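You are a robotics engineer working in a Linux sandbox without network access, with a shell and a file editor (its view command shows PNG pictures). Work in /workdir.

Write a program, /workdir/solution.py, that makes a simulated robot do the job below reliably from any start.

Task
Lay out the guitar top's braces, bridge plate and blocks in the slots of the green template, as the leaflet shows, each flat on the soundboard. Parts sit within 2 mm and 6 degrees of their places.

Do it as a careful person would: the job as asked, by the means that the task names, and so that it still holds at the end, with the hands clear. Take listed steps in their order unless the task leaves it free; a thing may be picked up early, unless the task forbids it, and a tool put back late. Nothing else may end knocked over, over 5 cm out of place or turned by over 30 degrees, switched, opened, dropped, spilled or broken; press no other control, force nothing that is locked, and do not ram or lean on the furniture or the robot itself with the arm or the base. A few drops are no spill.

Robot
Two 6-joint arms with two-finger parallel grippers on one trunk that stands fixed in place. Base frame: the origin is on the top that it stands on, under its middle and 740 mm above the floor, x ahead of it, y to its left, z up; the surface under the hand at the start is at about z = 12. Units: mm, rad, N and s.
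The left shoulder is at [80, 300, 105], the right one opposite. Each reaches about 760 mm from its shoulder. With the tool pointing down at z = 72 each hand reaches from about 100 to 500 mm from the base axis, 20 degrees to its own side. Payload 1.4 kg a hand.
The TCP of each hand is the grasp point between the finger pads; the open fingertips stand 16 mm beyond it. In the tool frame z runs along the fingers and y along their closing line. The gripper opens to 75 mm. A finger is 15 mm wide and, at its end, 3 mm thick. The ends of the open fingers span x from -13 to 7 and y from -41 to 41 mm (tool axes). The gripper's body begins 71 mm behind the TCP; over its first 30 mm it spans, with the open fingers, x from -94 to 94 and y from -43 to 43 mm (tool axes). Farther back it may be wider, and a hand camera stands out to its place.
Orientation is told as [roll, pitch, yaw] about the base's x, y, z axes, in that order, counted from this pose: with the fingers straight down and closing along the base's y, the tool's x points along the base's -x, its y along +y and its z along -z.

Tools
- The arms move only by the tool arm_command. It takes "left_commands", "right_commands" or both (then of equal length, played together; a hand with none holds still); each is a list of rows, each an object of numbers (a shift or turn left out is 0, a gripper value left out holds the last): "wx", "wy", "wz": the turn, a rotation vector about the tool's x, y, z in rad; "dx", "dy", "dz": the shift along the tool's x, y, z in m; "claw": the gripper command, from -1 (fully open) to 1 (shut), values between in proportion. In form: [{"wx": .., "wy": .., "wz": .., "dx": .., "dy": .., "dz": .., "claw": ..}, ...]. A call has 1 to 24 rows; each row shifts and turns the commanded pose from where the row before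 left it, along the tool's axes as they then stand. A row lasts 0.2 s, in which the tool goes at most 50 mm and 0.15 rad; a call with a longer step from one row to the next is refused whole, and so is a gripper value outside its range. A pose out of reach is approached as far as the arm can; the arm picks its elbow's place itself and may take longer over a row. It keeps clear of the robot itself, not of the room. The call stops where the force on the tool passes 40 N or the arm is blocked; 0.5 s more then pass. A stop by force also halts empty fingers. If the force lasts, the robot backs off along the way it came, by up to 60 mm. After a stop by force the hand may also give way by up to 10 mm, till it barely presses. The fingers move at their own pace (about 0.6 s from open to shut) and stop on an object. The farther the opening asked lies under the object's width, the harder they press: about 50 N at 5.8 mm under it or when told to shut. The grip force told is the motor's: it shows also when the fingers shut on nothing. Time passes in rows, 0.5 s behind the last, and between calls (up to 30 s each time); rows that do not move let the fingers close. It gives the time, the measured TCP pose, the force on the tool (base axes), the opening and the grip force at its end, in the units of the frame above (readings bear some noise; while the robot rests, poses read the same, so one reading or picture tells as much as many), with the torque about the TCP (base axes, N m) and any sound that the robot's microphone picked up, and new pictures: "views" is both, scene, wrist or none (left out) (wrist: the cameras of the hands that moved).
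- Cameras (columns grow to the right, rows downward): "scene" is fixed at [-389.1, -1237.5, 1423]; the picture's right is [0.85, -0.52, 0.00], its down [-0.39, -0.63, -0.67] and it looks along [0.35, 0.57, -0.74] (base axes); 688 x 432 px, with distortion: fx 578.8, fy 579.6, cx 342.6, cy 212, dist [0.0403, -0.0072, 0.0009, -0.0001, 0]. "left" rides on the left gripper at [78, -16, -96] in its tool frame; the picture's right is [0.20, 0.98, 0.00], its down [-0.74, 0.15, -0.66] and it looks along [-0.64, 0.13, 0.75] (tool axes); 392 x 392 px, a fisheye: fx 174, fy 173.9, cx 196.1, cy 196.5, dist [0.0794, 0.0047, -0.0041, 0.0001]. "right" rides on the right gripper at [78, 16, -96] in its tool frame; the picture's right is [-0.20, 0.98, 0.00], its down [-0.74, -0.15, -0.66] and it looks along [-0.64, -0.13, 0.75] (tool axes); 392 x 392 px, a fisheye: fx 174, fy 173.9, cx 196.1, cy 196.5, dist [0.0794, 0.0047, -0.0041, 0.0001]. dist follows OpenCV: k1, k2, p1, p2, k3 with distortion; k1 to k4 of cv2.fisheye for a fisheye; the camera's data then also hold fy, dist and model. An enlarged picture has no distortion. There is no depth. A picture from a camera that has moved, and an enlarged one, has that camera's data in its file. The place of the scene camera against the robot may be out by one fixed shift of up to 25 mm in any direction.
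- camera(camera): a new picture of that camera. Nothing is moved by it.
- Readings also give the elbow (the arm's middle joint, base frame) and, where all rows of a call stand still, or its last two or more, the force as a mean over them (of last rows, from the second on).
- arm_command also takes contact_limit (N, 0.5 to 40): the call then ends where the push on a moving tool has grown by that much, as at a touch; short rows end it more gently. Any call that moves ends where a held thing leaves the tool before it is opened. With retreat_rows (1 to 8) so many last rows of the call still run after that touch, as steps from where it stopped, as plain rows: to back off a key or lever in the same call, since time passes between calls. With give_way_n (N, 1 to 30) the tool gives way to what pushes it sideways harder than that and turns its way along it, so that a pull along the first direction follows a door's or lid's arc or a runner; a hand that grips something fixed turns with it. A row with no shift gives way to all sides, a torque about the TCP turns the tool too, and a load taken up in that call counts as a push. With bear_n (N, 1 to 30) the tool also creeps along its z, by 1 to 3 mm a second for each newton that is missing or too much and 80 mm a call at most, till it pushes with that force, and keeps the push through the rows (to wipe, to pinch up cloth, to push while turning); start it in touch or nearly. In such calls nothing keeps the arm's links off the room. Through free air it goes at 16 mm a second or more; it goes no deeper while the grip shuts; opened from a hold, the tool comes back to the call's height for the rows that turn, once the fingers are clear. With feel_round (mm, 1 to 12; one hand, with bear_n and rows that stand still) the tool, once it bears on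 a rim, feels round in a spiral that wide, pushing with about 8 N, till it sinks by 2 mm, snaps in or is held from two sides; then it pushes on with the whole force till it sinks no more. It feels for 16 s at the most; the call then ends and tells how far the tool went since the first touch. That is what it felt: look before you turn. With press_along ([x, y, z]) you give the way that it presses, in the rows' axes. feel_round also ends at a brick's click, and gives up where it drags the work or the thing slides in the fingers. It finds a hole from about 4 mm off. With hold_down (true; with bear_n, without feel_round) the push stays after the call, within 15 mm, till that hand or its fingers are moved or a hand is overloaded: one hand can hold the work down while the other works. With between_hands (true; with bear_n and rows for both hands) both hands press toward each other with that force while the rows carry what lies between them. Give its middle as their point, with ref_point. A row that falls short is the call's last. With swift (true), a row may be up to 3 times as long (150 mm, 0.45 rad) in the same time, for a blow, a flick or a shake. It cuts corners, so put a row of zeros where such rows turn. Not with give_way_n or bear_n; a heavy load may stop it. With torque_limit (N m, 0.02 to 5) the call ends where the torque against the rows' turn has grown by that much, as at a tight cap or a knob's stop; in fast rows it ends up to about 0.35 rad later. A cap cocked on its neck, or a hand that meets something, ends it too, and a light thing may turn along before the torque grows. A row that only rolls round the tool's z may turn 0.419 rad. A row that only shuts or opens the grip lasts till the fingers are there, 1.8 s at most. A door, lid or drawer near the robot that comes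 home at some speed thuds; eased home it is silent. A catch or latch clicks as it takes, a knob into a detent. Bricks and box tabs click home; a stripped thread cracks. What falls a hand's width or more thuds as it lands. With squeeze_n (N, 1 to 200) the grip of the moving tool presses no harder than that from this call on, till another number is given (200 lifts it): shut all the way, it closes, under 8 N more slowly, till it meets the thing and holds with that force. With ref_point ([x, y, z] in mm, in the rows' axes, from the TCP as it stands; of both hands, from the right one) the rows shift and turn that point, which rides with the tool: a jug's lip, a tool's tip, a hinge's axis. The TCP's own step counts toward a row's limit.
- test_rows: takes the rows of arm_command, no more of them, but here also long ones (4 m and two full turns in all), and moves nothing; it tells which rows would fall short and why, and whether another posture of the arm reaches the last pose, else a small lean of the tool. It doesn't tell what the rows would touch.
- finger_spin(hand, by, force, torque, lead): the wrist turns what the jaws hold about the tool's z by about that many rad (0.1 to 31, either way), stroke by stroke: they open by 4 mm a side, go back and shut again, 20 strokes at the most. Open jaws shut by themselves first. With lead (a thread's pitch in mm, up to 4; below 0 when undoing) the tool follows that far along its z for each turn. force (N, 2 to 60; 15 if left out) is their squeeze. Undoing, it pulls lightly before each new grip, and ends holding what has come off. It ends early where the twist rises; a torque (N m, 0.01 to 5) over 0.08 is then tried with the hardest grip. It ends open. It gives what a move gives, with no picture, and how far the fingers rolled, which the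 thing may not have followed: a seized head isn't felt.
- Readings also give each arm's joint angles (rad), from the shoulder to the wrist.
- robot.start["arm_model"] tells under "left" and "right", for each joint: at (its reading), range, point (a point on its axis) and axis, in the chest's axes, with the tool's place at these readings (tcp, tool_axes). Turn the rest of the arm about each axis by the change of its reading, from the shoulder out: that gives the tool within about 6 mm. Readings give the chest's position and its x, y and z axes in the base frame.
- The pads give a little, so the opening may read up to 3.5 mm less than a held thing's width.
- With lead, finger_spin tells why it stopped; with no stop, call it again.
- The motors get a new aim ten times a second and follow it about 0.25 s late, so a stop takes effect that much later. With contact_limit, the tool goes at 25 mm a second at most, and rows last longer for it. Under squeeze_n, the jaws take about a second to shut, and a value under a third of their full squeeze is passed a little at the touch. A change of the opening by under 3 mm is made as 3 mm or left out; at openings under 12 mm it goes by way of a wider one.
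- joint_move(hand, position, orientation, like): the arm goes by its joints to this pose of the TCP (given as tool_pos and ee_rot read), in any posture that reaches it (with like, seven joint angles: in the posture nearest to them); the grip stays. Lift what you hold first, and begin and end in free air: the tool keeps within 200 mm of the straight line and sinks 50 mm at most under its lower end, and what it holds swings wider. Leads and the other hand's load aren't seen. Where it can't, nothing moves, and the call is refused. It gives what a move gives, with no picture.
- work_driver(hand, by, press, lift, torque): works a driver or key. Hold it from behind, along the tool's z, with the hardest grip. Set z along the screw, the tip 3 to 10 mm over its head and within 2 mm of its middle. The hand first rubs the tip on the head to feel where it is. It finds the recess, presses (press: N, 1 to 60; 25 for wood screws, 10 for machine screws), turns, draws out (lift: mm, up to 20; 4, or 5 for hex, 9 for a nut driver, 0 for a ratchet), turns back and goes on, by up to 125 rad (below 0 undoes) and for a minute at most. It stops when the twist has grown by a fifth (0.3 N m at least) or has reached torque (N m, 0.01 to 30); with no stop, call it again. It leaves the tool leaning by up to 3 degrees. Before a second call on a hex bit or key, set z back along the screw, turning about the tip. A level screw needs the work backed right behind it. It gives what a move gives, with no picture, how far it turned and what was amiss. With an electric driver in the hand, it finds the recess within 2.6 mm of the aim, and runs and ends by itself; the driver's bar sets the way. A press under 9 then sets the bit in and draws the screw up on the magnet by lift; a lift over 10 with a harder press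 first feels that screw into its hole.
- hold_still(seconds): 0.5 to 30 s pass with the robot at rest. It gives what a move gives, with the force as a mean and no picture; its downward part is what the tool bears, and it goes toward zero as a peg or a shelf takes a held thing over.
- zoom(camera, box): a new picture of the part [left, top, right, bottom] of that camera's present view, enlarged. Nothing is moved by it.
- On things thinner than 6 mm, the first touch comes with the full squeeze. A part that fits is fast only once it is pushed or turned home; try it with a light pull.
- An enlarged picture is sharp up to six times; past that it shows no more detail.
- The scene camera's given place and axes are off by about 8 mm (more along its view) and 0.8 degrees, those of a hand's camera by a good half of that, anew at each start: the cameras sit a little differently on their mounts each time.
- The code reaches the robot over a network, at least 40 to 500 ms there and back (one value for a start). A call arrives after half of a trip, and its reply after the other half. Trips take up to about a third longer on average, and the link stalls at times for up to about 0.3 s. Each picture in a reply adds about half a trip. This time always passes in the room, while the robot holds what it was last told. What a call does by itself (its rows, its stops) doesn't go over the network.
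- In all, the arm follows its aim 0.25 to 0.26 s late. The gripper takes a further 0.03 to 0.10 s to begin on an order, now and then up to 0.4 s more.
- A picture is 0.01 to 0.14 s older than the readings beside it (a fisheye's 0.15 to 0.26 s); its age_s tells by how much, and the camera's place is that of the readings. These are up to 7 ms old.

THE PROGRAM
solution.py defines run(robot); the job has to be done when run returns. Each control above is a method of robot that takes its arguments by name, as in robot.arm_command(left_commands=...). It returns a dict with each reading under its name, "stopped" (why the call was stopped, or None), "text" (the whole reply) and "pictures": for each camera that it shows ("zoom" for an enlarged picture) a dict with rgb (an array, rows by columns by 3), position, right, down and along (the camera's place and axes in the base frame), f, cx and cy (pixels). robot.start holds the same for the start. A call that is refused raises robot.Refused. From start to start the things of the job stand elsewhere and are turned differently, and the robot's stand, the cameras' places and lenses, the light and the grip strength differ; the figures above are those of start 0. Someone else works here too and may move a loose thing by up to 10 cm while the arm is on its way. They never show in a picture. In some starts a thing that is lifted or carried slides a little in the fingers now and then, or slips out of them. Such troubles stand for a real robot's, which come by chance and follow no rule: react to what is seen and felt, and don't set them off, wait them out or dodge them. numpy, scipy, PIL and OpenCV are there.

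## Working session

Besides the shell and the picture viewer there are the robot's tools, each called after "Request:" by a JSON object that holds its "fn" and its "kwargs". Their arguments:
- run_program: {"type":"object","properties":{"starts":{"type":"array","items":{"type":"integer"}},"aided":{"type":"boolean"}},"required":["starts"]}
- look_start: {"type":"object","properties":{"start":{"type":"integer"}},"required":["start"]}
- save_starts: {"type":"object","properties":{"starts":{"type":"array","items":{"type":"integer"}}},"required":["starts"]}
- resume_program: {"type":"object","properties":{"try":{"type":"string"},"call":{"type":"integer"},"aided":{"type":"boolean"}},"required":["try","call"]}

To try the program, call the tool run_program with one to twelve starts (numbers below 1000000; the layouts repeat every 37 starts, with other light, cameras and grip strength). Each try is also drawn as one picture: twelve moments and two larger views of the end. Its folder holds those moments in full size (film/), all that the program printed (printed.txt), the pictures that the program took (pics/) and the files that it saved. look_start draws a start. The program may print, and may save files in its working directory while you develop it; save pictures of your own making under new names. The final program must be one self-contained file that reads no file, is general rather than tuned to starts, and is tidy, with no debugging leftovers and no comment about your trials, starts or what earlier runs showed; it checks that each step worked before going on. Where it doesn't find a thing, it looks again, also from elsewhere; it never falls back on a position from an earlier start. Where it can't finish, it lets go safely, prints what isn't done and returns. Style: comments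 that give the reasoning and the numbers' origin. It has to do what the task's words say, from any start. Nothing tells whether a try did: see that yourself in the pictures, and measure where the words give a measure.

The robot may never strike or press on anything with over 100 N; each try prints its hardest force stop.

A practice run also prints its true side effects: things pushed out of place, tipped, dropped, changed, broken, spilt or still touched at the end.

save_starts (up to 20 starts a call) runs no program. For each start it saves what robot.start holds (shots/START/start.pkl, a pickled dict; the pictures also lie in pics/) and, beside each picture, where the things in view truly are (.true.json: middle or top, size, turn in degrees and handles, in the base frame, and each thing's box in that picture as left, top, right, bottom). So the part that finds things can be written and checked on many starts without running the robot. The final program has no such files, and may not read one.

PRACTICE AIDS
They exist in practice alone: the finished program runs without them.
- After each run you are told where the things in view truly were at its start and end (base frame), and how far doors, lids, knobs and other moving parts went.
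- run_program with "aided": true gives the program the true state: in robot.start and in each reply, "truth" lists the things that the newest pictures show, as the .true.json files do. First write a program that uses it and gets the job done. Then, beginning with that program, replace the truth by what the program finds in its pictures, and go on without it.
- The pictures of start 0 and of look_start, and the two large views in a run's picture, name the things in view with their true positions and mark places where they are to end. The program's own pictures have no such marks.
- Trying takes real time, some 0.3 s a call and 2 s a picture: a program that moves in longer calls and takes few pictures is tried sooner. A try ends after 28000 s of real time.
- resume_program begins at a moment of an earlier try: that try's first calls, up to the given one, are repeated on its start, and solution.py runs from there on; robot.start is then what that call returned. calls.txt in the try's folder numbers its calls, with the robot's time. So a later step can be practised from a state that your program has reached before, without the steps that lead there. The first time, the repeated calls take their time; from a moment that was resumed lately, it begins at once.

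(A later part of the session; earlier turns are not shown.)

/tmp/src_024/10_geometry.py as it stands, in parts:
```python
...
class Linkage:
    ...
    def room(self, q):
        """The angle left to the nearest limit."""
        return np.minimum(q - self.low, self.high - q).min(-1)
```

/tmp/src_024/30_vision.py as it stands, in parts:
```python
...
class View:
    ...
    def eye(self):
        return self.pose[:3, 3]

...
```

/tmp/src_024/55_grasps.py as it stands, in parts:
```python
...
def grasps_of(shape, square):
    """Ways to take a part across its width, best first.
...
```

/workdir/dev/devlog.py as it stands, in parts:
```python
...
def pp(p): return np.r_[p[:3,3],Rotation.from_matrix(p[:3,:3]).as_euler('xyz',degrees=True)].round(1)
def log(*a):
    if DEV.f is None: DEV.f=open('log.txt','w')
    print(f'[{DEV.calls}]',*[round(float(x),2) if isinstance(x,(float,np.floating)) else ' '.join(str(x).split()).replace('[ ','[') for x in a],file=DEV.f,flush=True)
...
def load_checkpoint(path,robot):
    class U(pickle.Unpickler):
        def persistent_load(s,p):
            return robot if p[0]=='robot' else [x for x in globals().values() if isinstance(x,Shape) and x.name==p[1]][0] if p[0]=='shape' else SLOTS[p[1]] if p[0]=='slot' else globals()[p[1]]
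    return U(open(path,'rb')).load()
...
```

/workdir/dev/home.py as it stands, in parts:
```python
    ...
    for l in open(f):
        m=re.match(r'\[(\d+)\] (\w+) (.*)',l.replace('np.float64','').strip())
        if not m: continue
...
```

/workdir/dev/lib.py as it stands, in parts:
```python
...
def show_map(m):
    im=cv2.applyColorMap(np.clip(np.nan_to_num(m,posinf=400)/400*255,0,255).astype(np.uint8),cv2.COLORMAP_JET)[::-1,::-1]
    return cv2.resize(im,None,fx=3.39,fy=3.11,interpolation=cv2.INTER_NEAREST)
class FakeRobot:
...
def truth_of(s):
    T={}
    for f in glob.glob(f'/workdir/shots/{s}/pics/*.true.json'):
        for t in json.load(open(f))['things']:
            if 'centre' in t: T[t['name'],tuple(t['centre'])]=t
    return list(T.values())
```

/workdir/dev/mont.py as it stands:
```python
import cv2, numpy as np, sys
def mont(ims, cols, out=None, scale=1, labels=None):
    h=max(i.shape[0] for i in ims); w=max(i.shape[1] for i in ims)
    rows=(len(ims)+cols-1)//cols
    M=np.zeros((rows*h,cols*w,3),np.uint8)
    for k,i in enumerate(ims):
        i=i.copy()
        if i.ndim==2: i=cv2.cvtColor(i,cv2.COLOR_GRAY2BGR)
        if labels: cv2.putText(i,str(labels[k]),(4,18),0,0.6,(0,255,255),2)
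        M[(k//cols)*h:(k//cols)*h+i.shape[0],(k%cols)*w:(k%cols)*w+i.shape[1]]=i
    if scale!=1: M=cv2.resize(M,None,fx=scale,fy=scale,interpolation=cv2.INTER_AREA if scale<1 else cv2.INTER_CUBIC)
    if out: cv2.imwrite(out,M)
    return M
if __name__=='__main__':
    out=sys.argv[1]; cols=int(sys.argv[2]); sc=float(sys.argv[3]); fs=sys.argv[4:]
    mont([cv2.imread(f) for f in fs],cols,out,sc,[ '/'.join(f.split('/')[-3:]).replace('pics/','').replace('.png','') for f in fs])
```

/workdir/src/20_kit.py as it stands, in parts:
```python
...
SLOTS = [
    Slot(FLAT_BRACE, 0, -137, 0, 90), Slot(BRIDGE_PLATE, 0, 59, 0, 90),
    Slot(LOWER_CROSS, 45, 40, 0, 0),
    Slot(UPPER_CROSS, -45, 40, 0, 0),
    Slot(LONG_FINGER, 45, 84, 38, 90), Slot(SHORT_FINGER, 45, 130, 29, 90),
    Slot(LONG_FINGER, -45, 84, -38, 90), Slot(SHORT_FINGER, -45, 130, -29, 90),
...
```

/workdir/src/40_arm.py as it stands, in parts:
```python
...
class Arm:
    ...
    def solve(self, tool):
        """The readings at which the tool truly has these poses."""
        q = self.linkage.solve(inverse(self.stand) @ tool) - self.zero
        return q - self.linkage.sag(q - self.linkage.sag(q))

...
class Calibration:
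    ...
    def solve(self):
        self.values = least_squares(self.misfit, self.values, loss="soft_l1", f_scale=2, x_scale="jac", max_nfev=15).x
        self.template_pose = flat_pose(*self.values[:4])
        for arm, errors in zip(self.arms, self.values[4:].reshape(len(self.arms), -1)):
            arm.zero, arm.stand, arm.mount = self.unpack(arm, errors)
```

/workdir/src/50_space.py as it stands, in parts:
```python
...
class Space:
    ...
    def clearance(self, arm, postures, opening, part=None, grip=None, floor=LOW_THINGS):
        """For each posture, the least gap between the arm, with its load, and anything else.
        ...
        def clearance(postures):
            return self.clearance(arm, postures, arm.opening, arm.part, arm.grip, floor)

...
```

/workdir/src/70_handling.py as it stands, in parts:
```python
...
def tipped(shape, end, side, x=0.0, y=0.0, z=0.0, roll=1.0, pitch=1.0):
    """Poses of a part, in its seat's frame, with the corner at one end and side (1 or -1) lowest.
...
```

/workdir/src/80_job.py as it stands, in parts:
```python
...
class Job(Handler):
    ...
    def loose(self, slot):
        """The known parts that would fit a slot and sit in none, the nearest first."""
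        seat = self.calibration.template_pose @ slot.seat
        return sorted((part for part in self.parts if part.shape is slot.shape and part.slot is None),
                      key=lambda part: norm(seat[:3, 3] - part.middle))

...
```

Request:
{"fn": "run_program", "kwargs": {"starts": [2,6,8,9,10,12,13,14,16,17,20,21]}}

```text
start 2: the program ran to its end; ended at 2315 s after 1184 calls; force stops 0; side effects: none; picture: runs/028_start2/film.png
truly, at the start (base frame, mm): lower cross brace middle [164.0, -158.0, 8.0], turned -9.0 degrees; upper cross brace middle [416.0, -629.0, 8.0], turned -5.0 degrees; transverse bar middle [234.0, 5.0, 8.0], turned -16.0 degrees; flat brace middle [160.0, -66.0, 10.0], turned -13.0 degrees; long tone bar middle [140.0, -847.0, 7.0], turned -15.0 degrees; short tone bar middle [124.0, -650.0, 7.0], turned 172.0 degrees; long finger brace middle [589.0, -58.0, 6.0], turned 36.0 degrees; short finger brace middle [465.0, -71.0, 6.0], turned -32.0 degrees; long finger brace middle [46.0, -459.0, 6.0], turned -73.0 degrees; short finger brace middle [503.0, -712.0, 6.0], turned -98.0 degrees; bridge plate middle [375.0, -750.0, 10.0], turned 3.0 degrees; neck block middle [349.0, -96.0, 29.0], turned 0.0 degrees; end block middle [391.0, -14.0, 33.0], turned -2.0 degrees; pickup cover middle [379.0, 190.0, 12.0], turned -95.0 degrees; leaflet middle [538.0, 380.0, 133.0], turned -90.0 degrees; maple spacer middle [309.0, 235.0, 5.0], turned -93.0 degrees
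truly, at the end (base frame, mm): lower cross brace middle [332.0, -408.0, 23.0], turned -45.0 degrees; upper cross brace middle [275.0, -409.0, 23.0], turned -135.0 degrees; transverse bar middle [304.0, -266.0, 23.0], turned 0.0 degrees; flat brace middle [167.0, -86.0, 3.0], turned 154.0 degrees; long tone bar middle [292.0, -506.0, 22.0], turned -160.0 degrees; short tone bar middle [334.0, -531.0, 22.0], turned -160.0 degrees; long finger brace middle [391.0, -412.0, 21.0], turned 45.0 degrees; short finger brace middle [192.0, -451.0, 21.0], turned 135.0 degrees; long finger brace middle [217.0, -412.0, 21.0], turned -45.0 degrees; short finger brace middle [471.0, -694.0, 6.0], turned -36.0 degrees; bridge plate middle [304.0, -439.0, 17.0], turned -91.0 degrees; neck block middle [304.0, -218.0, 44.0], turned -90.0 degrees; end block middle [304.0, -588.0, 48.0], turned -90.0 degrees; pickup base plate middle [204.0, 545.0, 18.0], turned -90.0 degrees; bar magnet middle [197.0, 380.0, 5.0], turned -86.0 degrees; wound coil middle [284.0, 545.0, 6.0], turned -94.0 degrees
Not done: ['flat brace', 'short finger brace']

start 6: the program ran to its end; ended at 2591 s after 1224 calls; force stops 0; side effects: none; picture: runs/028_start6/film.png
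truly, at the start (base frame, mm): lower cross brace middle [322.0, 1.0, 8.0], turned 2.0 degrees; upper cross brace middle [521.0, -644.0, 8.0], turned 80.0 degrees; transverse bar middle [334.0, 47.0, 8.0], turned 4.0 degrees; flat brace middle [184.0, 98.0, 8.0], turned 5.0 degrees; long tone bar middle [297.0, -568.0, 7.0], turned -99.0 degrees; short tone bar middle [103.0, -533.0, 7.0], turned -72.0 degrees; long finger brace middle [177.0, 184.0, 6.0], turned 125.0 degrees; short finger brace middle [376.0, 155.0, 6.0], turned 80.0 degrees; long finger brace middle [136.0, -421.0, 6.0], turned -47.0 degrees; short finger brace middle [457.0, -691.0, 6.0], turned 106.0 degrees; bridge plate middle [419.0, -597.0, 10.0], turned 0.0 degrees; neck block middle [551.0, 49.0, 29.0], turned -61.0 degrees; end block middle [286.0, 166.0, 33.0], turned -4.0 degrees; pickup cover middle [429.0, 340.0, 12.0], turned -95.0 degrees; maple spacer middle [359.0, 285.0, 5.0], turned -87.0 degrees; pole piece middle [299.0, 315.0, 19.0], turned -90.0 degrees
truly, at the end (base frame, mm): lower cross brace middle [382.0, -258.0, 23.0], turned -45.0 degrees; upper cross brace middle [325.0, -259.0, 23.0], turned -135.0 degrees; transverse bar middle [354.0, -116.0, 23.0], turned 0.0 degrees; flat brace middle [353.0, -93.0, 18.0], turned 0.0 degrees; long tone bar middle [341.0, -355.0, 22.0], turned 20.0 degrees; short tone bar middle [383.0, -382.0, 22.0], turned 20.0 degrees; long finger brace middle [268.0, -262.0, 21.0], turned -45.0 degrees; short finger brace middle [275.0, -10.0, 6.0], turned 24.0 degrees; long finger brace middle [441.0, -262.0, 21.0], turned -135.0 degrees; short finger brace middle [208.0, 11.0, 4.0], turned -49.0 degrees; bridge plate middle [354.0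, -289.0, 17.0], turned -90.0 degrees; neck block middle [354.0, -67.0, 44.0], turned -90.0 degrees; end block middle [354.0, -439.0, 48.0], turned -90.0 degrees; pole piece middle [254.0, 395.0, 19.0], turned -90.0 degrees; bar magnet middle [247.0, 530.0, 5.0], turned -86.0 degrees; pole piece middle [254.0, 355.0, 19.0], turned -90.0 degrees
Not done: ['short finger brace', 'short finger brace']

start 8: the program ran to its end; ended at 2123 s after 1134 calls; force stops 0; side effects: none; picture: runs/028_start8/film.png
truly, at the start (base frame, mm): lower cross brace middle [585.0, 118.0, 8.0], turned -100.0 degrees; upper cross brace middle [251.0, -491.0, 8.0], turned 175.0 degrees; transverse bar middle [203.0, -14.0, 8.0], turned -169.0 degrees; flat brace middle [246.0, 66.0, 3.0], turned -11.0 degrees; long tone bar middle [233.0, -639.0, 7.0], turned 13.0 degrees; short tone bar middle [286.0, -559.0, 7.0], turned -6.0 degrees; long finger brace middle [371.0, 106.0, 6.0], turned -96.0 degrees; short finger brace middle [382.0, -16.0, 6.0], turned -134.0 degrees; long finger brace middle [248.0, -708.0, 6.0], turned 166.0 degrees; short finger brace middle [332.0, -707.0, 6.0], turned -140.0 degrees; bridge plate middle [419.0, -597.0, 10.0], turned 0.0 degrees; neck block middle [443.0, 40.0, 29.0], turned -1.0 degrees; end block middle [312.0, 188.0, 33.0], turned -25.0 degrees; pickup cover middle [429.0, 340.0, 12.0], turned -95.0 degrees; maple spacer middle [359.0, 285.0, 5.0], turned -87.0 degrees; pole piece middle [299.0, 315.0, 19.0], turned -90.0 degrees
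truly, at the end (base frame, mm): lower cross brace middle [382.0, -258.0, 23.0], turned -45.0 degrees; upper cross brace middle [325.0, -259.0, 23.0], turned -135.0 degrees; transverse bar middle [353.0, -116.0, 23.0], turned 180.0 degrees; flat brace middle [354.0, -93.0, 18.0], turned -180.0 degrees; long tone bar middle [341.0, -355.0, 22.0], turned -160.0 degrees; short tone bar middle [383.0, -382.0, 22.0], turned 20.0 degrees; long finger brace middle [441.0, -262.0, 21.0], turned -135.0 degrees; short finger brace middle [430.0, 136.0, 6.0], turned -149.0 degrees; long finger brace middle [268.0, -263.0, 21.0], turned 135.0 degrees; short finger brace middle [241.0, -301.0, 21.0], turned 135.0 degrees; bridge plate middle [354.0, -289.0, 17.0], turned -90.0 degrees; neck block middle [354.0, -67.0, 44.0], turned 90.0 degrees; end block middle [354.0, -438.0, 48.0], turned -90.0 degrees; pole piece middle [254.0, 395.0, 19.0], turned -90.0 degrees; bar magnet middle [247.0, 530.0, 5.0], turned -86.0 degrees; pole piece middle [254.0, 355.0, 19.0], turned -90.0 degrees
Not done: ['short finger brace']

start 9: the program ran to its end; ended at 2757 s after 1276 calls; force stops 0; side effects: none; picture: runs/028_start9/film.png
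truly, at the start (base frame, mm): lower cross brace middle [146.0, -44.0, 8.0], turned 108.0 degrees; upper cross brace middle [217.0, -429.0, 8.0], turned 18.0 degrees; transverse bar middle [159.0, 244.0, 8.0], turned -101.0 degrees; flat brace middle [253.0, 124.0, 3.0], turned 0.0 degrees; long tone bar middle [350.0, -595.0, 7.0], turned 97.0 degrees; short tone bar middle [164.0, -556.0, 7.0], turned -172.0 degrees; long finger brace middle [382.0, 288.0, 6.0], turned -165.0 degrees; short finger brace middle [437.0, 183.0, 6.0], turned -19.0 degrees; long finger brace middle [607.0, -437.0, 6.0], turned 114.0 degrees; short finger brace middle [287.0, -544.0, 6.0], turned 8.0 degrees; bridge plate middle [419.0, -497.0, 10.0], turned 0.0 degrees; neck block middle [241.0, 263.0, 29.0], turned 167.0 degrees; end block middle [505.0, 252.0, 33.0], turned 5.0 degrees; maple spacer middle [359.0, 385.0, 5.0], turned -87.0 degrees; pole piece middle [299.0, 375.0, 19.0], turned -90.0 degrees; pickup cover middle [429.0, 440.0, 12.0], turned -95.0 degrees
truly, at the end (base frame, mm): lower cross brace middle [382.0, -158.0, 23.0], turned -45.0 degrees; transverse bar middle [355.0, -16.0, 23.0], turned 0.0 degrees; flat brace middle [353.0, 7.0, 18.0], turned 180.0 degrees; long tone bar middle [342.0, -255.0, 22.0], turned -160.0 degrees; short tone bar middle [384.0, -282.0, 22.0], turned -160.0 degrees; short finger brace middle [211.0, 119.0, 6.0], turned 156.0 degrees; long finger brace middle [441.0, -162.0, 21.0], turned -135.0 degrees; bridge plate middle [354.0, -189.0, 17.0], turned -90.0 degrees; neck block middle [354.0, 32.0, 44.0], turned 90.0 degrees; end block middle [354.0, -338.0, 48.0], turned -90.0 degrees; pole piece middle [254.0, 455.0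, 19.0], turned -90.0 degrees; pole piece middle [254.0, 415.0, 19.0], turned -90.0 degrees; pole piece middle [254.0, 375.0, 19.0], turned -90.0 degrees; pole piece middle [299.0, 375.0, 19.0], turned -90.0 degrees; bar magnet middle [247.0, 630.0, 5.0], turned -86.0 degrees; maple spacer middle [359.0, 485.0, 5.0], turned -93.0 degrees
Not done: ['short finger brace']

start 10: the program ran to its end; ended at 2562 s after 1348 calls; force stops 0; side effects: none; picture: runs/028_start10/film.png
truly, at the start (base frame, mm): lower cross brace middle [460.0, 10.0, 8.0], turned 180.0 degrees; upper cross brace middle [184.0, -715.0, 8.0], turned -21.0 degrees; transverse bar middle [330.0, 41.0, 8.0], turned 3.0 degrees; flat brace middle [274.0, 93.0, 11.0], turned 1.0 degrees; long tone bar middle [145.0, -379.0, 7.0], turned -87.0 degrees; short tone bar middle [239.0, -505.0, 7.0], turned 6.0 degrees; long finger brace middle [221.0, 157.0, 6.0], turned 147.0 degrees; short finger brace middle [477.0, 124.0, 6.0], turned 135.0 degrees; long finger brace middle [134.0, -564.0, 6.0], turned -43.0 degrees; short finger brace middle [191.0, -592.0, 6.0], turned 87.0 degrees; bridge plate middle [419.0, -597.0, 10.0], turned 0.0 degrees; neck block middle [361.0, 201.0, 29.0], turned -154.0 degrees; end block middle [410.0, 104.0, 33.0], turned -17.0 degrees; pickup cover middle [429.0, 340.0, 12.0], turned -95.0 degrees; maple spacer middle [359.0, 285.0, 5.0], turned -87.0 degrees; pole piece middle [299.0, 315.0, 19.0], turned -90.0 degrees
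truly, at the end (base frame, mm): lower cross brace middle [382.0, -258.0, 23.0], turned -45.0 degrees; upper cross brace middle [326.0, -258.0, 23.0], turned -135.0 degrees; transverse bar middle [354.0, -116.0, 23.0], turned 0.0 degrees; flat brace middle [353.0, -93.0, 18.0], turned -180.0 degrees; long tone bar middle [342.0, -355.0, 22.0], turned 20.0 degrees; short tone bar middle [384.0, -382.0, 22.0], turned 20.0 degrees; long finger brace middle [440.0, -262.0, 21.0], turned 45.0 degrees; short finger brace middle [477.0, 124.0, 6.0], turned 135.0 degrees; long finger brace middle [268.0, -262.0, 21.0], turned -45.0 degrees; short finger brace middle [242.0, -301.0, 21.0], turned -45.0 degrees; bridge plate middle [354.0, -289.0, 17.0], turned -90.0 degrees; neck block middle [354.0, -68.0, 44.0], turned -90.0 degrees; end block middle [354.0, -415.0, 31.0], turned -90.0 degrees; pole piece middle [254.0, 395.0, 19.0], turned -90.0 degrees; bar magnet middle [247.0, 530.0, 5.0], turned -86.0 degrees; pole piece middle [254.0, 355.0, 19.0], turned -90.0 degrees
Not done: ['short finger brace', 'end block']

start 12: the program ran to its end; ended at 2307 s after 1241 calls; force stops 0; side effects: none; picture: runs/028_start12/film.png
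truly, at the start (base frame, mm): lower cross brace middle [285.0, 94.0, 8.0], turned 14.0 degrees; upper cross brace middle [486.0, -553.0, 8.0], turned -80.0 degrees; transverse bar middle [220.0, 306.0, 8.0], turned -179.0 degrees; flat brace middle [399.0, 180.0, 3.0], turned -7.0 degrees; long tone bar middle [263.0, -382.0, 7.0], turned -2.0 degrees; short tone bar middle [280.0, -467.0, 7.0], turned 33.0 degrees; long finger brace middle [454.0, 301.0, 6.0], turned -42.0 degrees; short finger brace middle [511.0, 97.0, 6.0], turned -115.0 degrees; bridge plate middle [419.0, -497.0, 10.0], turned 0.0 degrees; neck block middle [275.0, 243.0, 29.0], turned -92.0 degrees; end block middle [394.0, 244.0, 33.0], turned 29.0 degrees; maple spacer middle [359.0, 385.0, 5.0], turned -87.0 degrees; pole piece middle [299.0, 375.0, 19.0], turned -90.0 degrees; pickup cover middle [429.0, 440.0, 12.0], turned -95.0 degrees; pole piece middle [299.0, 415.0, 19.0], turned -90.0 degrees; pole piece middle [254.0, 375.0, 19.0], turned -90.0 degrees
truly, at the end (base frame, mm): lower cross brace middle [383.0, -159.0, 23.0], turned -45.0 degrees; upper cross brace middle [327.0, -158.0, 23.0], turned -135.0 degrees; transverse bar middle [355.0, -16.0, 23.0], turned 180.0 degrees; flat brace middle [353.0, 7.0, 18.0], turned 0.0 degrees; long tone bar middle [341.0, -255.0, 22.0], turned 20.0 degrees; short tone bar middle [383.0, -282.0, 22.0], turned -160.0 degrees; long finger brace middle [441.0, -162.0, 21.0], turned -135.0 degrees; short finger brace middle [242.0, -201.0, 21.0], turned -45.0 degrees; long finger brace middle [268.0, -163.0, 21.0], turned -45.0 degrees; short finger brace middle [110.0, -521.0, 6.0], turned -16.0 degrees; bridge plate middle [354.0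, -189.0, 17.0], turned -90.0 degrees; neck block middle [354.0, 33.0, 44.0], turned -90.0 degrees; end block middle [354.0, -337.0, 48.0], turned 90.0 degrees; pole piece middle [254.0, 455.0, 19.0], turned -90.0 degrees; pole piece middle [254.0, 495.0, 19.0], turned -90.0 degrees; pole piece middle [254.0, 415.0, 19.0], turned -90.0 degrees
Not done: ['short finger brace']

start 13: the program ran to its end; ended at 899 s after 445 calls; force stops 0; side effects: top finger long1 is still touched; picture: runs/028_start13/film.png
truly, at the start (base frame, mm): lower cross brace middle [358.0, -20.0, 8.0], turned 3.0 degrees; upper cross brace middle [472.0, -484.0, 8.0], turned 178.0 degrees; transverse bar middle [335.0, 32.0, 8.0], turned -6.0 degrees; flat brace middle [210.0, 110.0, 3.0], turned -1.0 degrees; long tone bar middle [227.0, -540.0, 7.0], turned 9.0 degrees; short tone bar middle [92.0, -620.0, 7.0], turned 26.0 degrees; long finger brace middle [175.0, 210.0, 6.0], turned 10.0 degrees; short finger brace middle [205.0, 41.0, 6.0], turned -60.0 degrees; long finger brace middle [604.0, -578.0, 6.0], turned -151.0 degrees; short finger brace middle [292.0, -627.0, 6.0], turned -80.0 degrees; bridge plate middle [419.0, -597.0, 10.0], turned 0.0 degrees; neck block middle [583.0, 54.0, 29.0], turned -90.0 degrees; end block middle [353.0, 150.0, 33.0], turned 3.0 degrees; pickup cover middle [429.0, 340.0, 12.0], turned -95.0 degrees; maple spacer middle [359.0, 285.0, 5.0], turned -87.0 degrees; pole piece middle [299.0, 315.0, 19.0], turned -90.0 degrees
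truly, at the end (base frame, mm): lower cross brace middle [382.0, -258.0, 23.0], turned -45.0 degrees; upper cross brace middle [325.0, -259.0, 23.0], turned -135.0 degrees; transverse bar middle [335.0, 32.0, 8.0], turned -6.0 degrees; flat brace middle [353.0, -93.0, 18.0], turned -180.0 degrees; long tone bar middle [227.0, -540.0, 7.0], turned 9.0 degrees; short tone bar middle [92.0, -620.0, 7.0], turned 26.0 degrees; long finger brace middle [175.0, 210.0, 6.0], turned 10.0 degrees; short finger brace middle [205.0, 41.0, 6.0], turned -60.0 degrees; long finger brace middle [99.0, -486.0, 277.0], turned 105.0 degrees; short finger brace middle [292.0, -627.0, 6.0], turned -80.0 degrees; bridge plate middle [354.0, -290.0, 17.0], turned -90.0 degrees; neck block middle [583.0, 54.0, 29.0], turned -90.0 degrees; end block middle [353.0, 150.0, 33.0], turned 3.0 degrees; pole piece middle [254.0, 395.0, 19.0], turned -90.0 degrees; bar magnet middle [247.0, 530.0, 5.0], turned -86.0 degrees; pole piece middle [254.0, 355.0, 19.0], turned -90.0 degrees
Not done: ['long finger brace', 'short finger brace', 'long finger brace', 'short finger brace', 'long tone bar', 'short tone bar', 'transverse bar', 'neck block', 'end block']

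start 14: the program ran to its end; ended at 1990 s after 1120 calls; force stops 0; side effects: none; picture: runs/028_start14/film.png
truly, at the start (base frame, mm): lower cross brace middle [345.0, -19.0, 8.0], turned -3.0 degrees; upper cross brace middle [472.0, -480.0, 8.0], turned -6.0 degrees; transverse bar middle [313.0, 26.0, 8.0], turned 1.0 degrees; flat brace middle [206.0, 92.0, 7.0], turned 35.0 degrees; long tone bar middle [300.0, -612.0, 7.0], turned -30.0 degrees; short tone bar middle [135.0, -341.0, 7.0], turned 84.0 degrees; long finger brace middle [322.0, 211.0, 6.0], turned -144.0 degrees; short finger brace middle [570.0, 102.0, 6.0], turned 66.0 degrees; long finger brace middle [231.0, -509.0, 6.0], turned -154.0 degrees; short finger brace middle [348.0, -726.0, 6.0], turned 143.0 degrees; bridge plate middle [419.0, -597.0, 10.0], turned 0.0 degrees; neck block middle [474.0, 137.0, 29.0], turned -13.0 degrees; end block middle [461.0, 51.0, 33.0], turned 7.0 degrees; pickup cover middle [429.0, 340.0, 12.0], turned -95.0 degrees; maple spacer middle [359.0, 285.0, 5.0], turned -87.0 degrees; pole piece middle [299.0, 315.0, 19.0], turned -90.0 degrees
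truly, at the end (base frame, mm): lower cross brace middle [382.0, -258.0, 23.0], turned -45.0 degrees; upper cross brace middle [326.0, -259.0, 23.0], turned -135.0 degrees; transverse bar middle [354.0, -116.0, 23.0], turned 0.0 degrees; flat brace middle [353.0, -93.0, 18.0], turned 0.0 degrees; long tone bar middle [341.0, -355.0, 22.0], turned 20.0 degrees; short tone bar middle [384.0, -382.0, 22.0], turned -160.0 degrees; long finger brace middle [267.0, -262.0, 21.0], turned 135.0 degrees; short finger brace middle [397.0, 139.0, 6.0], turned 86.0 degrees; long finger brace middle [441.0, -262.0, 21.0], turned -135.0 degrees; short finger brace middle [242.0, -301.0, 21.0], turned 135.0 degrees; bridge plate middle [354.0, -289.0, 17.0], turned -90.0 degrees; neck block middle [354.0, -67.0, 44.0], turned 90.0 degrees; end block middle [354.0, -439.0, 48.0], turned -90.0 degrees; pole piece middle [254.0, 395.0, 19.0], turned -90.0 degrees; pole piece middle [254.0, 355.0, 19.0], turned -90.0 degrees; bar magnet middle [247.0, 530.0, 5.0], turned -86.0 degrees
Not done: ['short finger brace']

start 16: the program ran to its end; ended at 3527 s after 1764 calls; force stops 0; side effects: none; picture: runs/028_start16/film.png
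truly, at the start (base frame, mm): lower cross brace middle [381.0, -21.0, 8.0], turned 2.0 degrees; upper cross brace middle [341.0, -473.0, 8.0], turned 3.0 degrees; transverse bar middle [445.0, 34.0, 8.0], turned 5.0 degrees; flat brace middle [302.0, 136.0, 3.0], turned -15.0 degrees; long tone bar middle [245.0, -630.0, 7.0], turned 178.0 degrees; short tone bar middle [85.0, -486.0, 7.0], turned -149.0 degrees; long finger brace middle [153.0, 212.0, 6.0], turned 118.0 degrees; short finger brace middle [254.0, 30.0, 6.0], turned -147.0 degrees; long finger brace middle [423.0, -725.0, 6.0], turned 157.0 degrees; short finger brace middle [266.0, -567.0, 6.0], turned -73.0 degrees; bridge plate middle [422.0, -594.0, 10.0], turned -2.0 degrees; neck block middle [482.0, 233.0, 29.0], turned 53.0 degrees; end block middle [407.0, 100.0, 33.0], turned 2.0 degrees; pickup cover middle [429.0, 340.0, 12.0], turned -95.0 degrees; maple spacer middle [359.0, 285.0, 5.0], turned -87.0 degrees; pole piece middle [299.0, 315.0, 19.0], turned -90.0 degrees
truly, at the end (base frame, mm): lower cross brace middle [382.0, -258.0, 23.0], turned -45.0 degrees; upper cross brace middle [325.0, -259.0, 23.0], turned -135.0 degrees; transverse bar middle [354.0, -116.0, 23.0], turned 0.0 degrees; flat brace middle [354.0, -93.0, 18.0], turned 180.0 degrees; long tone bar middle [341.0, -355.0, 22.0], turned -160.0 degrees; short tone bar middle [384.0, -382.0, 22.0], turned 20.0 degrees; long finger brace middle [268.0, -263.0, 21.0], turned -45.0 degrees; short finger brace middle [170.0, -1.0, 6.0], turned -150.0 degrees; long finger brace middle [441.0, -262.0, 21.0], turned -135.0 degrees; short finger brace middle [241.0, -301.0, 21.0], turned 135.0 degrees; bridge plate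 middle [165.0, 71.0, 2.0], turned 134.0 degrees; neck block middle [354.0, -67.0, 44.0], turned 90.0 degrees; end block middle [354.0, -439.0, 48.0], turned -90.0 degrees; bar magnet middle [247.0, 530.0, 5.0], turned -86.0 degrees; maple spacer middle [359.0, 385.0, 5.0], turned -93.0 degrees; wound coil middle [334.0, 695.0, 6.0], turned -94.0 degrees
Not done: ['bridge plate', 'short finger brace']

start 17: the program ran to its end; ended at 2007 s after 1066 calls; force stops 0; side effects: none; picture: runs/028_start17/film.png
truly, at the start (base frame, mm): lower cross brace middle [230.0, 120.0, 8.0], turned -180.0 degrees; upper cross brace middle [167.0, -504.0, 8.0], turned 171.0 degrees; transverse bar middle [172.0, -9.0, 8.0], turned 176.0 degrees; flat brace middle [222.0, 61.0, 4.0], turned 15.0 degrees; long tone bar middle [61.0, -636.0, 7.0], turned -80.0 degrees; short tone bar middle [351.0, -542.0, 7.0], turned 114.0 degrees; long finger brace middle [111.0, 195.0, 6.0], turned 30.0 degrees; short finger brace middle [303.0, 167.0, 6.0], turned -60.0 degrees; long finger brace middle [155.0, -585.0, 6.0], turned -9.0 degrees; short finger brace middle [491.0, -528.0, 6.0], turned -154.0 degrees; bridge plate middle [421.0, -598.0, 10.0], turned 5.0 degrees; neck block middle [580.0, 91.0, 29.0], turned 83.0 degrees; end block middle [500.0, 157.0, 33.0], turned -17.0 degrees; pickup cover middle [429.0, 340.0, 12.0], turned -95.0 degrees; maple spacer middle [359.0, 285.0, 5.0], turned -87.0 degrees; pole piece middle [299.0, 315.0, 19.0], turned -90.0 degrees
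truly, at the end (base frame, mm): lower cross brace middle [382.0, -258.0, 23.0], turned -45.0 degrees; upper cross brace middle [325.0, -259.0, 23.0], turned -135.0 degrees; transverse bar middle [353.0, -116.0, 23.0], turned 0.0 degrees; flat brace middle [353.0, -93.0, 18.0], turned 0.0 degrees; long tone bar middle [341.0, -355.0, 22.0], turned 20.0 degrees; short tone bar middle [384.0, -382.0, 22.0], turned -160.0 degrees; long finger brace middle [111.0, 195.0, 6.0], turned 30.0 degrees; short finger brace middle [241.0, -301.0, 21.0], turned -45.0 degrees; long finger brace middle [441.0, -262.0, 21.0], turned 45.0 degrees; short finger brace middle [426.0, -508.0, 6.0], turned -157.0 degrees; bridge plate middle [421.0, -598.0, 10.0], turned 5.0 degrees; neck block middle [354.0, -67.0, 44.0], turned 90.0 degrees; end block middle [354.0, -438.0, 48.0], turned -89.0 degrees; pole piece middle [254.0, 395.0, 19.0], turned -90.0 degrees; pole piece middle [254.0, 355.0, 19.0], turned -90.0 degrees; pole piece middle [299.0, 395.0, 19.0], turned -90.0 degrees
Not done: ['bridge plate', 'short finger brace', 'long finger brace']

start 20: the program ran to its end; ended at 2872 s after 1423 calls; force stops 0; side effects: none; picture: runs/028_start20/film.png
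truly, at the start (base frame, mm): lower cross brace middle [87.0, -86.0, 8.0], turned 98.0 degrees; upper cross brace middle [421.0, -599.0, 8.0], turned 96.0 degrees; transverse bar middle [173.0, 97.0, 8.0], turned 0.0 degrees; flat brace middle [164.0, 143.0, 10.0], turned 8.0 degrees; long tone bar middle [70.0, -481.0, 7.0], turned 112.0 degrees; short tone bar middle [72.0, -625.0, 7.0], turned -156.0 degrees; long finger brace middle [464.0, 56.0, 6.0], turned -150.0 degrees; short finger brace middle [180.0, 31.0, 6.0], turned -137.0 degrees; long finger brace middle [292.0, -472.0, 6.0], turned -28.0 degrees; short finger brace middle [279.0, -530.0, 6.0], turned 41.0 degrees; bridge plate middle [369.0, -547.0, 10.0], turned 0.0 degrees; neck block middle [232.0, 237.0, 29.0], turned -110.0 degrees; end block middle [441.0, 179.0, 33.0], turned -44.0 degrees; pickup cover middle [379.0, 390.0, 12.0], turned -95.0 degrees; maple spacer middle [309.0, 335.0, 5.0], turned -87.0 degrees; pole piece middle [249.0, 325.0, 19.0], turned -90.0 degrees
truly, at the end (base frame, mm): lower cross brace middle [332.0, -208.0, 23.0], turned -45.0 degrees; upper cross brace middle [275.0, -209.0, 23.0], turned -135.0 degrees; transverse bar middle [304.0, -66.0, 23.0], turned -180.0 degrees; flat brace middle [303.0, -43.0, 18.0], turned -180.0 degrees; long tone bar middle [291.0, -305.0, 22.0], turned -160.0 degrees; short tone bar middle [333.0, -332.0, 22.0], turned 20.0 degrees; long finger brace middle [218.0, -212.0, 21.0], turned 135.0 degrees; short finger brace middle [202.0, 49.0, 6.0], turned 6.0 degrees; long finger brace middle [391.0, -212.0, 21.0], turned 45.0 degrees; short finger brace middle [280.0, -529.0, 6.0], turned -43.0 degrees; bridge plate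 middle [304.0, -239.0, 17.0], turned -90.0 degrees; neck block middle [304.0, -17.0, 44.0], turned -90.0 degrees; end block middle [304.0, -388.0, 48.0], turned -90.0 degrees; pole piece middle [249.0, 325.0, 19.0], turned -90.0 degrees; maple spacer middle [309.0, 435.0, 5.0], turned -93.0 degrees; maple spacer middle [309.0, 335.0, 5.0], turned -87.0 degrees
Not done: ['short finger brace', 'short finger brace']

start 21: the program ran to its end; ended at 2466 s after 1263 calls; force stops 0; side effects: none; picture: runs/028_start21/film.png
truly, at the start (base frame, mm): lower cross brace middle [233.0, -92.0, 8.0], turned 4.0 degrees; upper cross brace middle [398.0, -603.0, 8.0], turned 3.0 degrees; transverse bar middle [147.0, 84.0, 8.0], turned -22.0 degrees; flat brace middle [380.0, -28.0, 3.0], turned 3.0 degrees; long tone bar middle [514.0, -720.0, 7.0], turned 111.0 degrees; short tone bar middle [37.0, -525.0, 7.0], turned -61.0 degrees; long finger brace middle [453.0, -93.0, 6.0], turned -125.0 degrees; short finger brace middle [148.0, -22.0, 6.0], turned -165.0 degrees; long finger brace middle [128.0, -731.0, 6.0], turned -173.0 degrees; short finger brace middle [345.0, -733.0, 6.0], turned -35.0 degrees; bridge plate middle [419.0, -697.0, 10.0], turned 0.0 degrees; neck block middle [297.0, 109.0, 29.0], turned 96.0 degrees; end block middle [396.0, 48.0, 33.0], turned 8.0 degrees; pickup cover middle [429.0, 240.0, 12.0], turned -95.0 degrees; maple spacer middle [359.0, 285.0, 5.0], turned -93.0 degrees; pole piece middle [299.0, 295.0, 19.0], turned -90.0 degrees
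truly, at the end (base frame, mm): lower cross brace middle [383.0, -359.0, 23.0], turned -45.0 degrees; upper cross brace middle [325.0, -359.0, 23.0], turned -135.0 degrees; transverse bar middle [354.0, -216.0, 23.0], turned 0.0 degrees; flat brace middle [353.0, -193.0, 18.0], turned 0.0 degrees; long tone bar middle [342.0, -454.0, 22.0], turned -160.0 degrees; short tone bar middle [384.0, -482.0, 22.0], turned 20.0 degrees; long finger brace middle [268.0, -362.0, 21.0], turned 135.0 degrees; short finger brace middle [241.0, -401.0, 21.0], turned 135.0 degrees; long finger brace middle [128.0, -731.0, 6.0], turned -173.0 degrees; short finger brace middle [180.0, 18.0, 6.0], turned 22.0 degrees; bridge plate middle [354.0, -389.0, 17.0], turned -90.0 degrees; neck block middle [354.0, -167.0, 44.0], turned 90.0 degrees; end block middle [354.0, -537.0, 48.0], turned -90.0 degrees; bar magnet middle [247.0, 430.0, 5.0], turned -86.0 degrees; pickup base plate middle [254.0, 595.0, 18.0], turned -90.0 degrees; pole piece middle [254.0, 295.0, 19.0], turned -90.0 degrees
Not done: ['long finger brace', 'short finger brace']
```

```bash
cd /workdir; cat > dev/sum.sh <<'E'
# sh dev/sum.sh RUN : setbacks and stops, compactly
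for d in /workdir/runs/$1*; do echo "== ${d##*/}"; grep -E "^\[[0-9]+\] (=====|SETB|REFUS|stop|Trace)" $d/log.txt | awk '/=====/{slot=$3; next} /SETBACK the .* arm was stopped/{next} {n=$1; $1=""; gsub(/SETBACK|stopped in row [0-9]+|; the commanded.*| the| brace| hand/,""); k=slot":"substr($0,1,70); if(k==last){c++} else {if(last!="")printf "%s%s%s; ",f,last,(c>1?" x"c:""); last=k; c=1; f=n}} END{print f last (c>1?" x"c:"")}'; done
E
sh dev/sum.sh 028; grep -h "end:" runs/028*/log.txt | head -3
```

```text
== 028_start10
[354]2:  no free way for left arm; [477]4: stop row 5 (row 5: arm would meet robot's body; short by 9.0 mm and 0; [1247]12:  end block is not where it was
== 028_start12
[1176]12:  end block does not go into its slot
== 028_start13
[418]4:  long finger is not where it was; [419]4:  no room to lay long finger down x2; [421]5:  no room to lay long finger down x3; [424]6:  no room to lay long finger down x3; [427]7:  no room to lay long finger down x3; [430]8:  no room to lay long finger down x3; [433]9:  no room to lay long finger down x3; [436]10:  no room to lay long finger down x3; [439]11:  no room to lay long finger down x3; [442]12:  no room to lay long finger down x3
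== 028_start14

== 028_start16
[815]3:  no room to lay upper cross down x2; [1169]5:  short finger is not where it was
== 028_start17
[238]1:  fingers missed bridge plate x3; [447]5:  short finger is not where it was; [763]6: stop row 1 (row 1: arm would meet robot's body; short by 7.0 mm and 0 x2; [791]6: stop row 1 (row 1: arm would meet robot's body; short by 9.0 mm and 0; [794]7: stop  (left): arm was blocked (arm near robot's body)
== 028_start2
[194]0:  fingers missed flat x2; [251]0:  something lies under fingers beside flat; [446]4:  long finger is not where it was x2; [603]5: stop  (right): arm was blocked (hand on something outside); [699]5:  short finger is not where it was x2
== 028_start20
[587]5: stop  (right): held thing left tool
== 028_start21
[241]1:  fingers missed bridge plate; [489]4:  long finger is not where it was; [519]4:  template does not show x2
== 028_start6
[497]5: stop  (right): arm was blocked (hand on something outside); [528]5:  short finger is not where it was; [544]5: stop row 3 (row 3: arm would meet robot's body; short by 11.0 mm and ; [614]7: stop  (left): held thing left tool
== 028_start8
[1005]11: stop  (left): held thing left tool
== 028_start9
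[130]0:  flat is not where it was; [461]4: stop  (right): arm was blocked (hand on something outside) x2
[1348] end: pics 289 clock 2562.3 real 1759.92 cpu 142.05
[1241] end: pics 249 clock 2307.2 real 1592.24 cpu 64.78
[445] end: pics 116 clock 899.3 real 633.08 cpu 43.37
```

```bash
cd /workdir; grep -E "recognise|FOUND|=====" runs/028_start14/log.txt | sed 's/np.float64//g' | cut -c1-130 | head -64; sed -n 95,110p runs/028_start14/calls.txt
```

```text
[63] recognise pale [326. -12. 7.] 279 [('lower cross brace', 1.43, 0.8, [1.3, -0.3]), ('lower cross brace', 4.13, 0.35, [2.9, 89.
[69] recognise pale [293. 29. 7.] 189 [('transverse bar', 0.29, 1.0, [0.7, 0.0]), ('long tone bar', 2.44, 0.62, [8.5, 0.1]), ('tra
[72] recognise pale [197. 88. 7.] 145 [('flat brace', 0.46, 0.97, [5.4, -42.8]), ('flat brace', 0.98, 0.87, [5.7, -24.0]), ('short
[75] recognise pale [320. 217. 7.] 57 [('long finger brace', 0.16, 1.0, [1.5, 0.2]), ('maple spacer', 2.1, 0.74, [-1.9, 90.0]), ('
[78] recognise pale [355. 292. 7.] 61 [('maple spacer', 0.24, 1.0, [2.0, 0.1]), ('long finger brace', 2.98, 0.6, [11.9, 89.6])]
[81] recognise pale [355. 395. 7.] 61 [('maple spacer', 0.3, 1.0, [2.7, -0.1]), ('long finger brace', 2.68, 0.64, [13.2, 89.7])]
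[84] recognise pale [437. 353. 7.] 105 []
[87] recognise red [473. 117. 20.] 199 [('neck block', 3.56, 0.35, [0.1, -0.3])]
[90] recognise pale [570. 112. 7.] 40 [('short finger brace', 0.34, 1.0, [0.3, 0.5]), ('short finger brace', 2.47, 0.69, [3.1, 90.
[93] recognise red [460. 50. 20.] 104 [('end block', 0.19, 1.0, [2.4, -0.4]), ('neck block', 2.97, 0.42, [-1.2, -0.4])]
[99] recognise red [485. 149. 20.] 96 [('neck block', 0.25, 1.0, [1.4, -0.6])]
[103] recognise pale [141. -342. 7.] 130 [('short tone bar', 0.21, 1.0, [2.4, 0.2]), ('short tone bar', 2.8, 0.56, [4.2, 90.2])]
[106] recognise pale [238. -509. 7.] 59 [('long finger brace', 0.15, 1.0, [1.0, -0.4]), ('maple spacer', 1.99, 0.78, [-2.6, 89.7])
[109] recognise pale [523. -477. 7.] 272 [('lower cross brace', 0.76, 0.98, [1.8, 0.0]), ('lower cross brace', 3.6, 0.51, [3.5, 89
[113] recognise red [428. -585. 20.] 107 [('bridge plate', 0.94, 0.92, [8.7, -0.6]), ('bridge plate', 1.0, 0.92, [8.9, -0.4])]
[116] recognise pale [321. -612. 7.] 170 [('long tone bar', 0.33, 0.98, [2.1, -0.1]), ('long tone bar', 2.7, 0.65, [4.7, 89.9])]
[119] recognise pale [363. -723. 7.] 41 [('short finger brace', 0.26, 1.0, [1.8, 0.1]), ('short finger brace', 2.64, 0.73, [4.6, 8
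[119] FOUND lower cross brace [3. 4. 1.] 1 [0.3 0. ]
[119] FOUND transverse bar [2. 4. 1.] 0 [0. -0.1]
[119] FOUND flat brace [1. 3. 1.] 1 [-42.8 0.5]
[119] FOUND long finger brace [-1. 7. 1.] 0 [0.2 -0.1]
[119] FOUND short finger brace [0. 9. 0.] 1 [0.5 -0.1]
[119] FOUND end block [3. 9. 2.] 1 [-0.4 0.2]
[119] FOUND neck block [1. 6. 1.] 1 [-0.6 0.1]
[119] FOUND short tone bar [6. -0. 2.] 1 [0.2 -0.3]
[119] FOUND long finger brace [9. 1. 1.] -179 [-0.4 0.4]
[119] FOUND upper cross brace [11. 8. 2.] 1 [-0. -0.2]
[119] FOUND bridge plate [13. 4. 1.] 1 [-0.6 -0. ]
[119] FOUND long tone bar [15. 4. 2.] 1 [-0.1 -0.1]
[119] FOUND short finger brace [15. 3. 2.] -179 [0.1 -0.2]
[119] ===== 0 flat brace
[150] ===== 0 flat brace
[192] ===== 1 bridge plate
[228] ===== 1 bridge plate
[270] ===== 2 lower cross brace
[306] ===== 3 upper cross brace
[334] ===== 3 upper cross brace
[369] ===== 4 long finger brace
[403] ===== 5 short finger brace
[436] ===== 5 short finger brace
[471] ===== 5 short finger brace
[507] ===== 5 short finger brace
[544] ===== 5 short finger brace
[578] ===== 5 short finger brace
[609] ===== 5 short finger brace
[644] ===== 5 short finger brace
[679] ===== 5 short finger brace
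[718] ===== 5 short finger brace
[754] ===== 6 long finger brace
[795] ===== 7 short finger brace
[830] ===== 8 long tone bar
[865] ===== 9 short tone bar
[893] ===== 9 short tone bar
[930] ===== 10 transverse bar
[966] ===== 11 neck block
[1002] ===== 12 end block
[1029] ===== 12 end block
[1085] ===== 12 end block
95 172.3 s camera
96 172.6 s zoom
97 176.8 s arm_command
98 176.9 s camera
99 177.2 s zoom
100 183.1 s arm_command
101 187.8 s arm_command
102 187.9 s camera
103 188.2 s zoom
104 191.6 s arm_command
105 191.7 s camera
106 191.9 s zoom
107 197.8 s arm_command
108 197.9 s camera
109 198.2 s zoom
110 198.5 s zoom
```

```bash
cd /workdir/dev; ls ../runs/028_start14/cp | tr '\n' ' '; cat > t26.py <<'E'
from lib import *
job=load_checkpoint('/workdir/runs/028_start14/cp/404.pkl',FakeRobot(None))[0]
slot=SLOTS[5]; part=job.loose(slot)[0]
grasps=grasps_of(part.shape,True)
tools = np.array([tipped(part.shape, end, side, 4, 4) for end in (1, -1) for side in (1, -1)]+[np.eye(4)])[:, None] @ grasps.tool
arm=job.arms[1]
for seat in slot.seats:
    pose=job.calibration.template_pose@seat; print(pp(pose))
    for k,g in enumerate(grasps):
        q=arm.solve(pose@tools[:,k]); r=arm.linkage.room(q)
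        if r.max()>0.05 and g.grip[0,0]>0: print(pp(g.grip)[3:],r,job.space.clearance(arm,q,7,part,floor=None).round())
for s in (14,6,8,9,10,12):
  for t in truth_of(s):
    if 'leaf' in t['name'] or 'card' in t['name']: print(t)
im=show_map(job.space.free_from)
cv2.imwrite('../view/a.png',np.hstack([im,cv2.resize(cv2.imread('/workdir/runs/028_start14/film/'+sorted(os.listdir('/workdir/runs/028_start14/film'))[-1]),(624,im.shape[0]))]))
E
rm -f ../view/a.png; python t26.py
```

```text
1003.pkl 1030.pkl 1086.pkl 120.pkl 154.pkl 193.pkl 232.pkl 271.pkl 307.pkl 338.pkl 370.pkl 404.pkl 440.pkl 475.pkl 511.pkl 548.pkl 582.pkl 613.pkl 648.pkl 683.pkl 722.pkl 758.pkl 796.pkl 831.pkl 866.pkl 897.pkl 931.pkl 967.pkl index.txt [ 473.7 -295.5   14.9    0.     0.    46. ]
[ 473.7 -295.5   14.9    0.     0.  -134. ]
[180.   0.  -0.] [-0.05  0.7  -0.46  0.33  0.2 ] [-53.  -1. -55. -40. -53.]
[180.  -5.  -0.] [-0.19  0.59 -0.5   0.21  0.08] [-53. -15. -55. -48. -53.]
[180.   5.  -0.] [ 0.06  0.8  -0.42  0.45  0.31] [-53.  13. -55. -33. -52.]
[180. -10.  -0.] [-0.42  0.47 -0.54  0.07 -0.06] [-55. -27. -55. -53. -53.]
[180.  10.  -0.] [ 0.16  0.9  -0.37  0.56  0.41] [-53.  26. -54. -20. -41.]
[180. -15.  -0.] [-0.46  0.35 -0.58 -0.1  -0.23] [-55. -40. -55. -53. -55.]
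[180.  15.   0.] [ 0.25  0.99 -0.11  0.66  0.51] [-53.  35. -53.  -9. -32.]
[180. -20.  -0.] [-0.5   0.23 -0.63 -0.34 -0.43] [-55. -46. -55. -53. -55.]
[180.  20.   0.] [0.35 1.06 0.03 0.76 0.6 ] [-42.  43. -53.   5. -17.]
[180.  25.   0.] [0.44 0.98 0.15 0.85 0.7 ] [-30.  51. -53.  17.  -4.]
[180.  30.   0.] [0.53 0.91 0.27 0.95 0.79] [-17.  59. -53.  28.   6.]
[180.  35.   0.] [0.63 0.84 0.38 1.04 0.89] [ -2.  66. -48.  35.  19.]
[180.  40.   0.] [0.66 0.77 0.49 1.05 0.97] [ 13.  73. -35.  42.  30.]
[180.  45.   0.] [0.59 0.71 0.6  0.98 0.89] [ 22.  75. -22.  49.  39.]
[180.  50.   0.] [0.51 0.66 0.71 0.91 0.81] [29. 76. -8. 57. 44.]
[180.  55.  -0.] [0.44 0.61 0.72 0.85 0.73] [36. 76.  6. 63. 50.]
```

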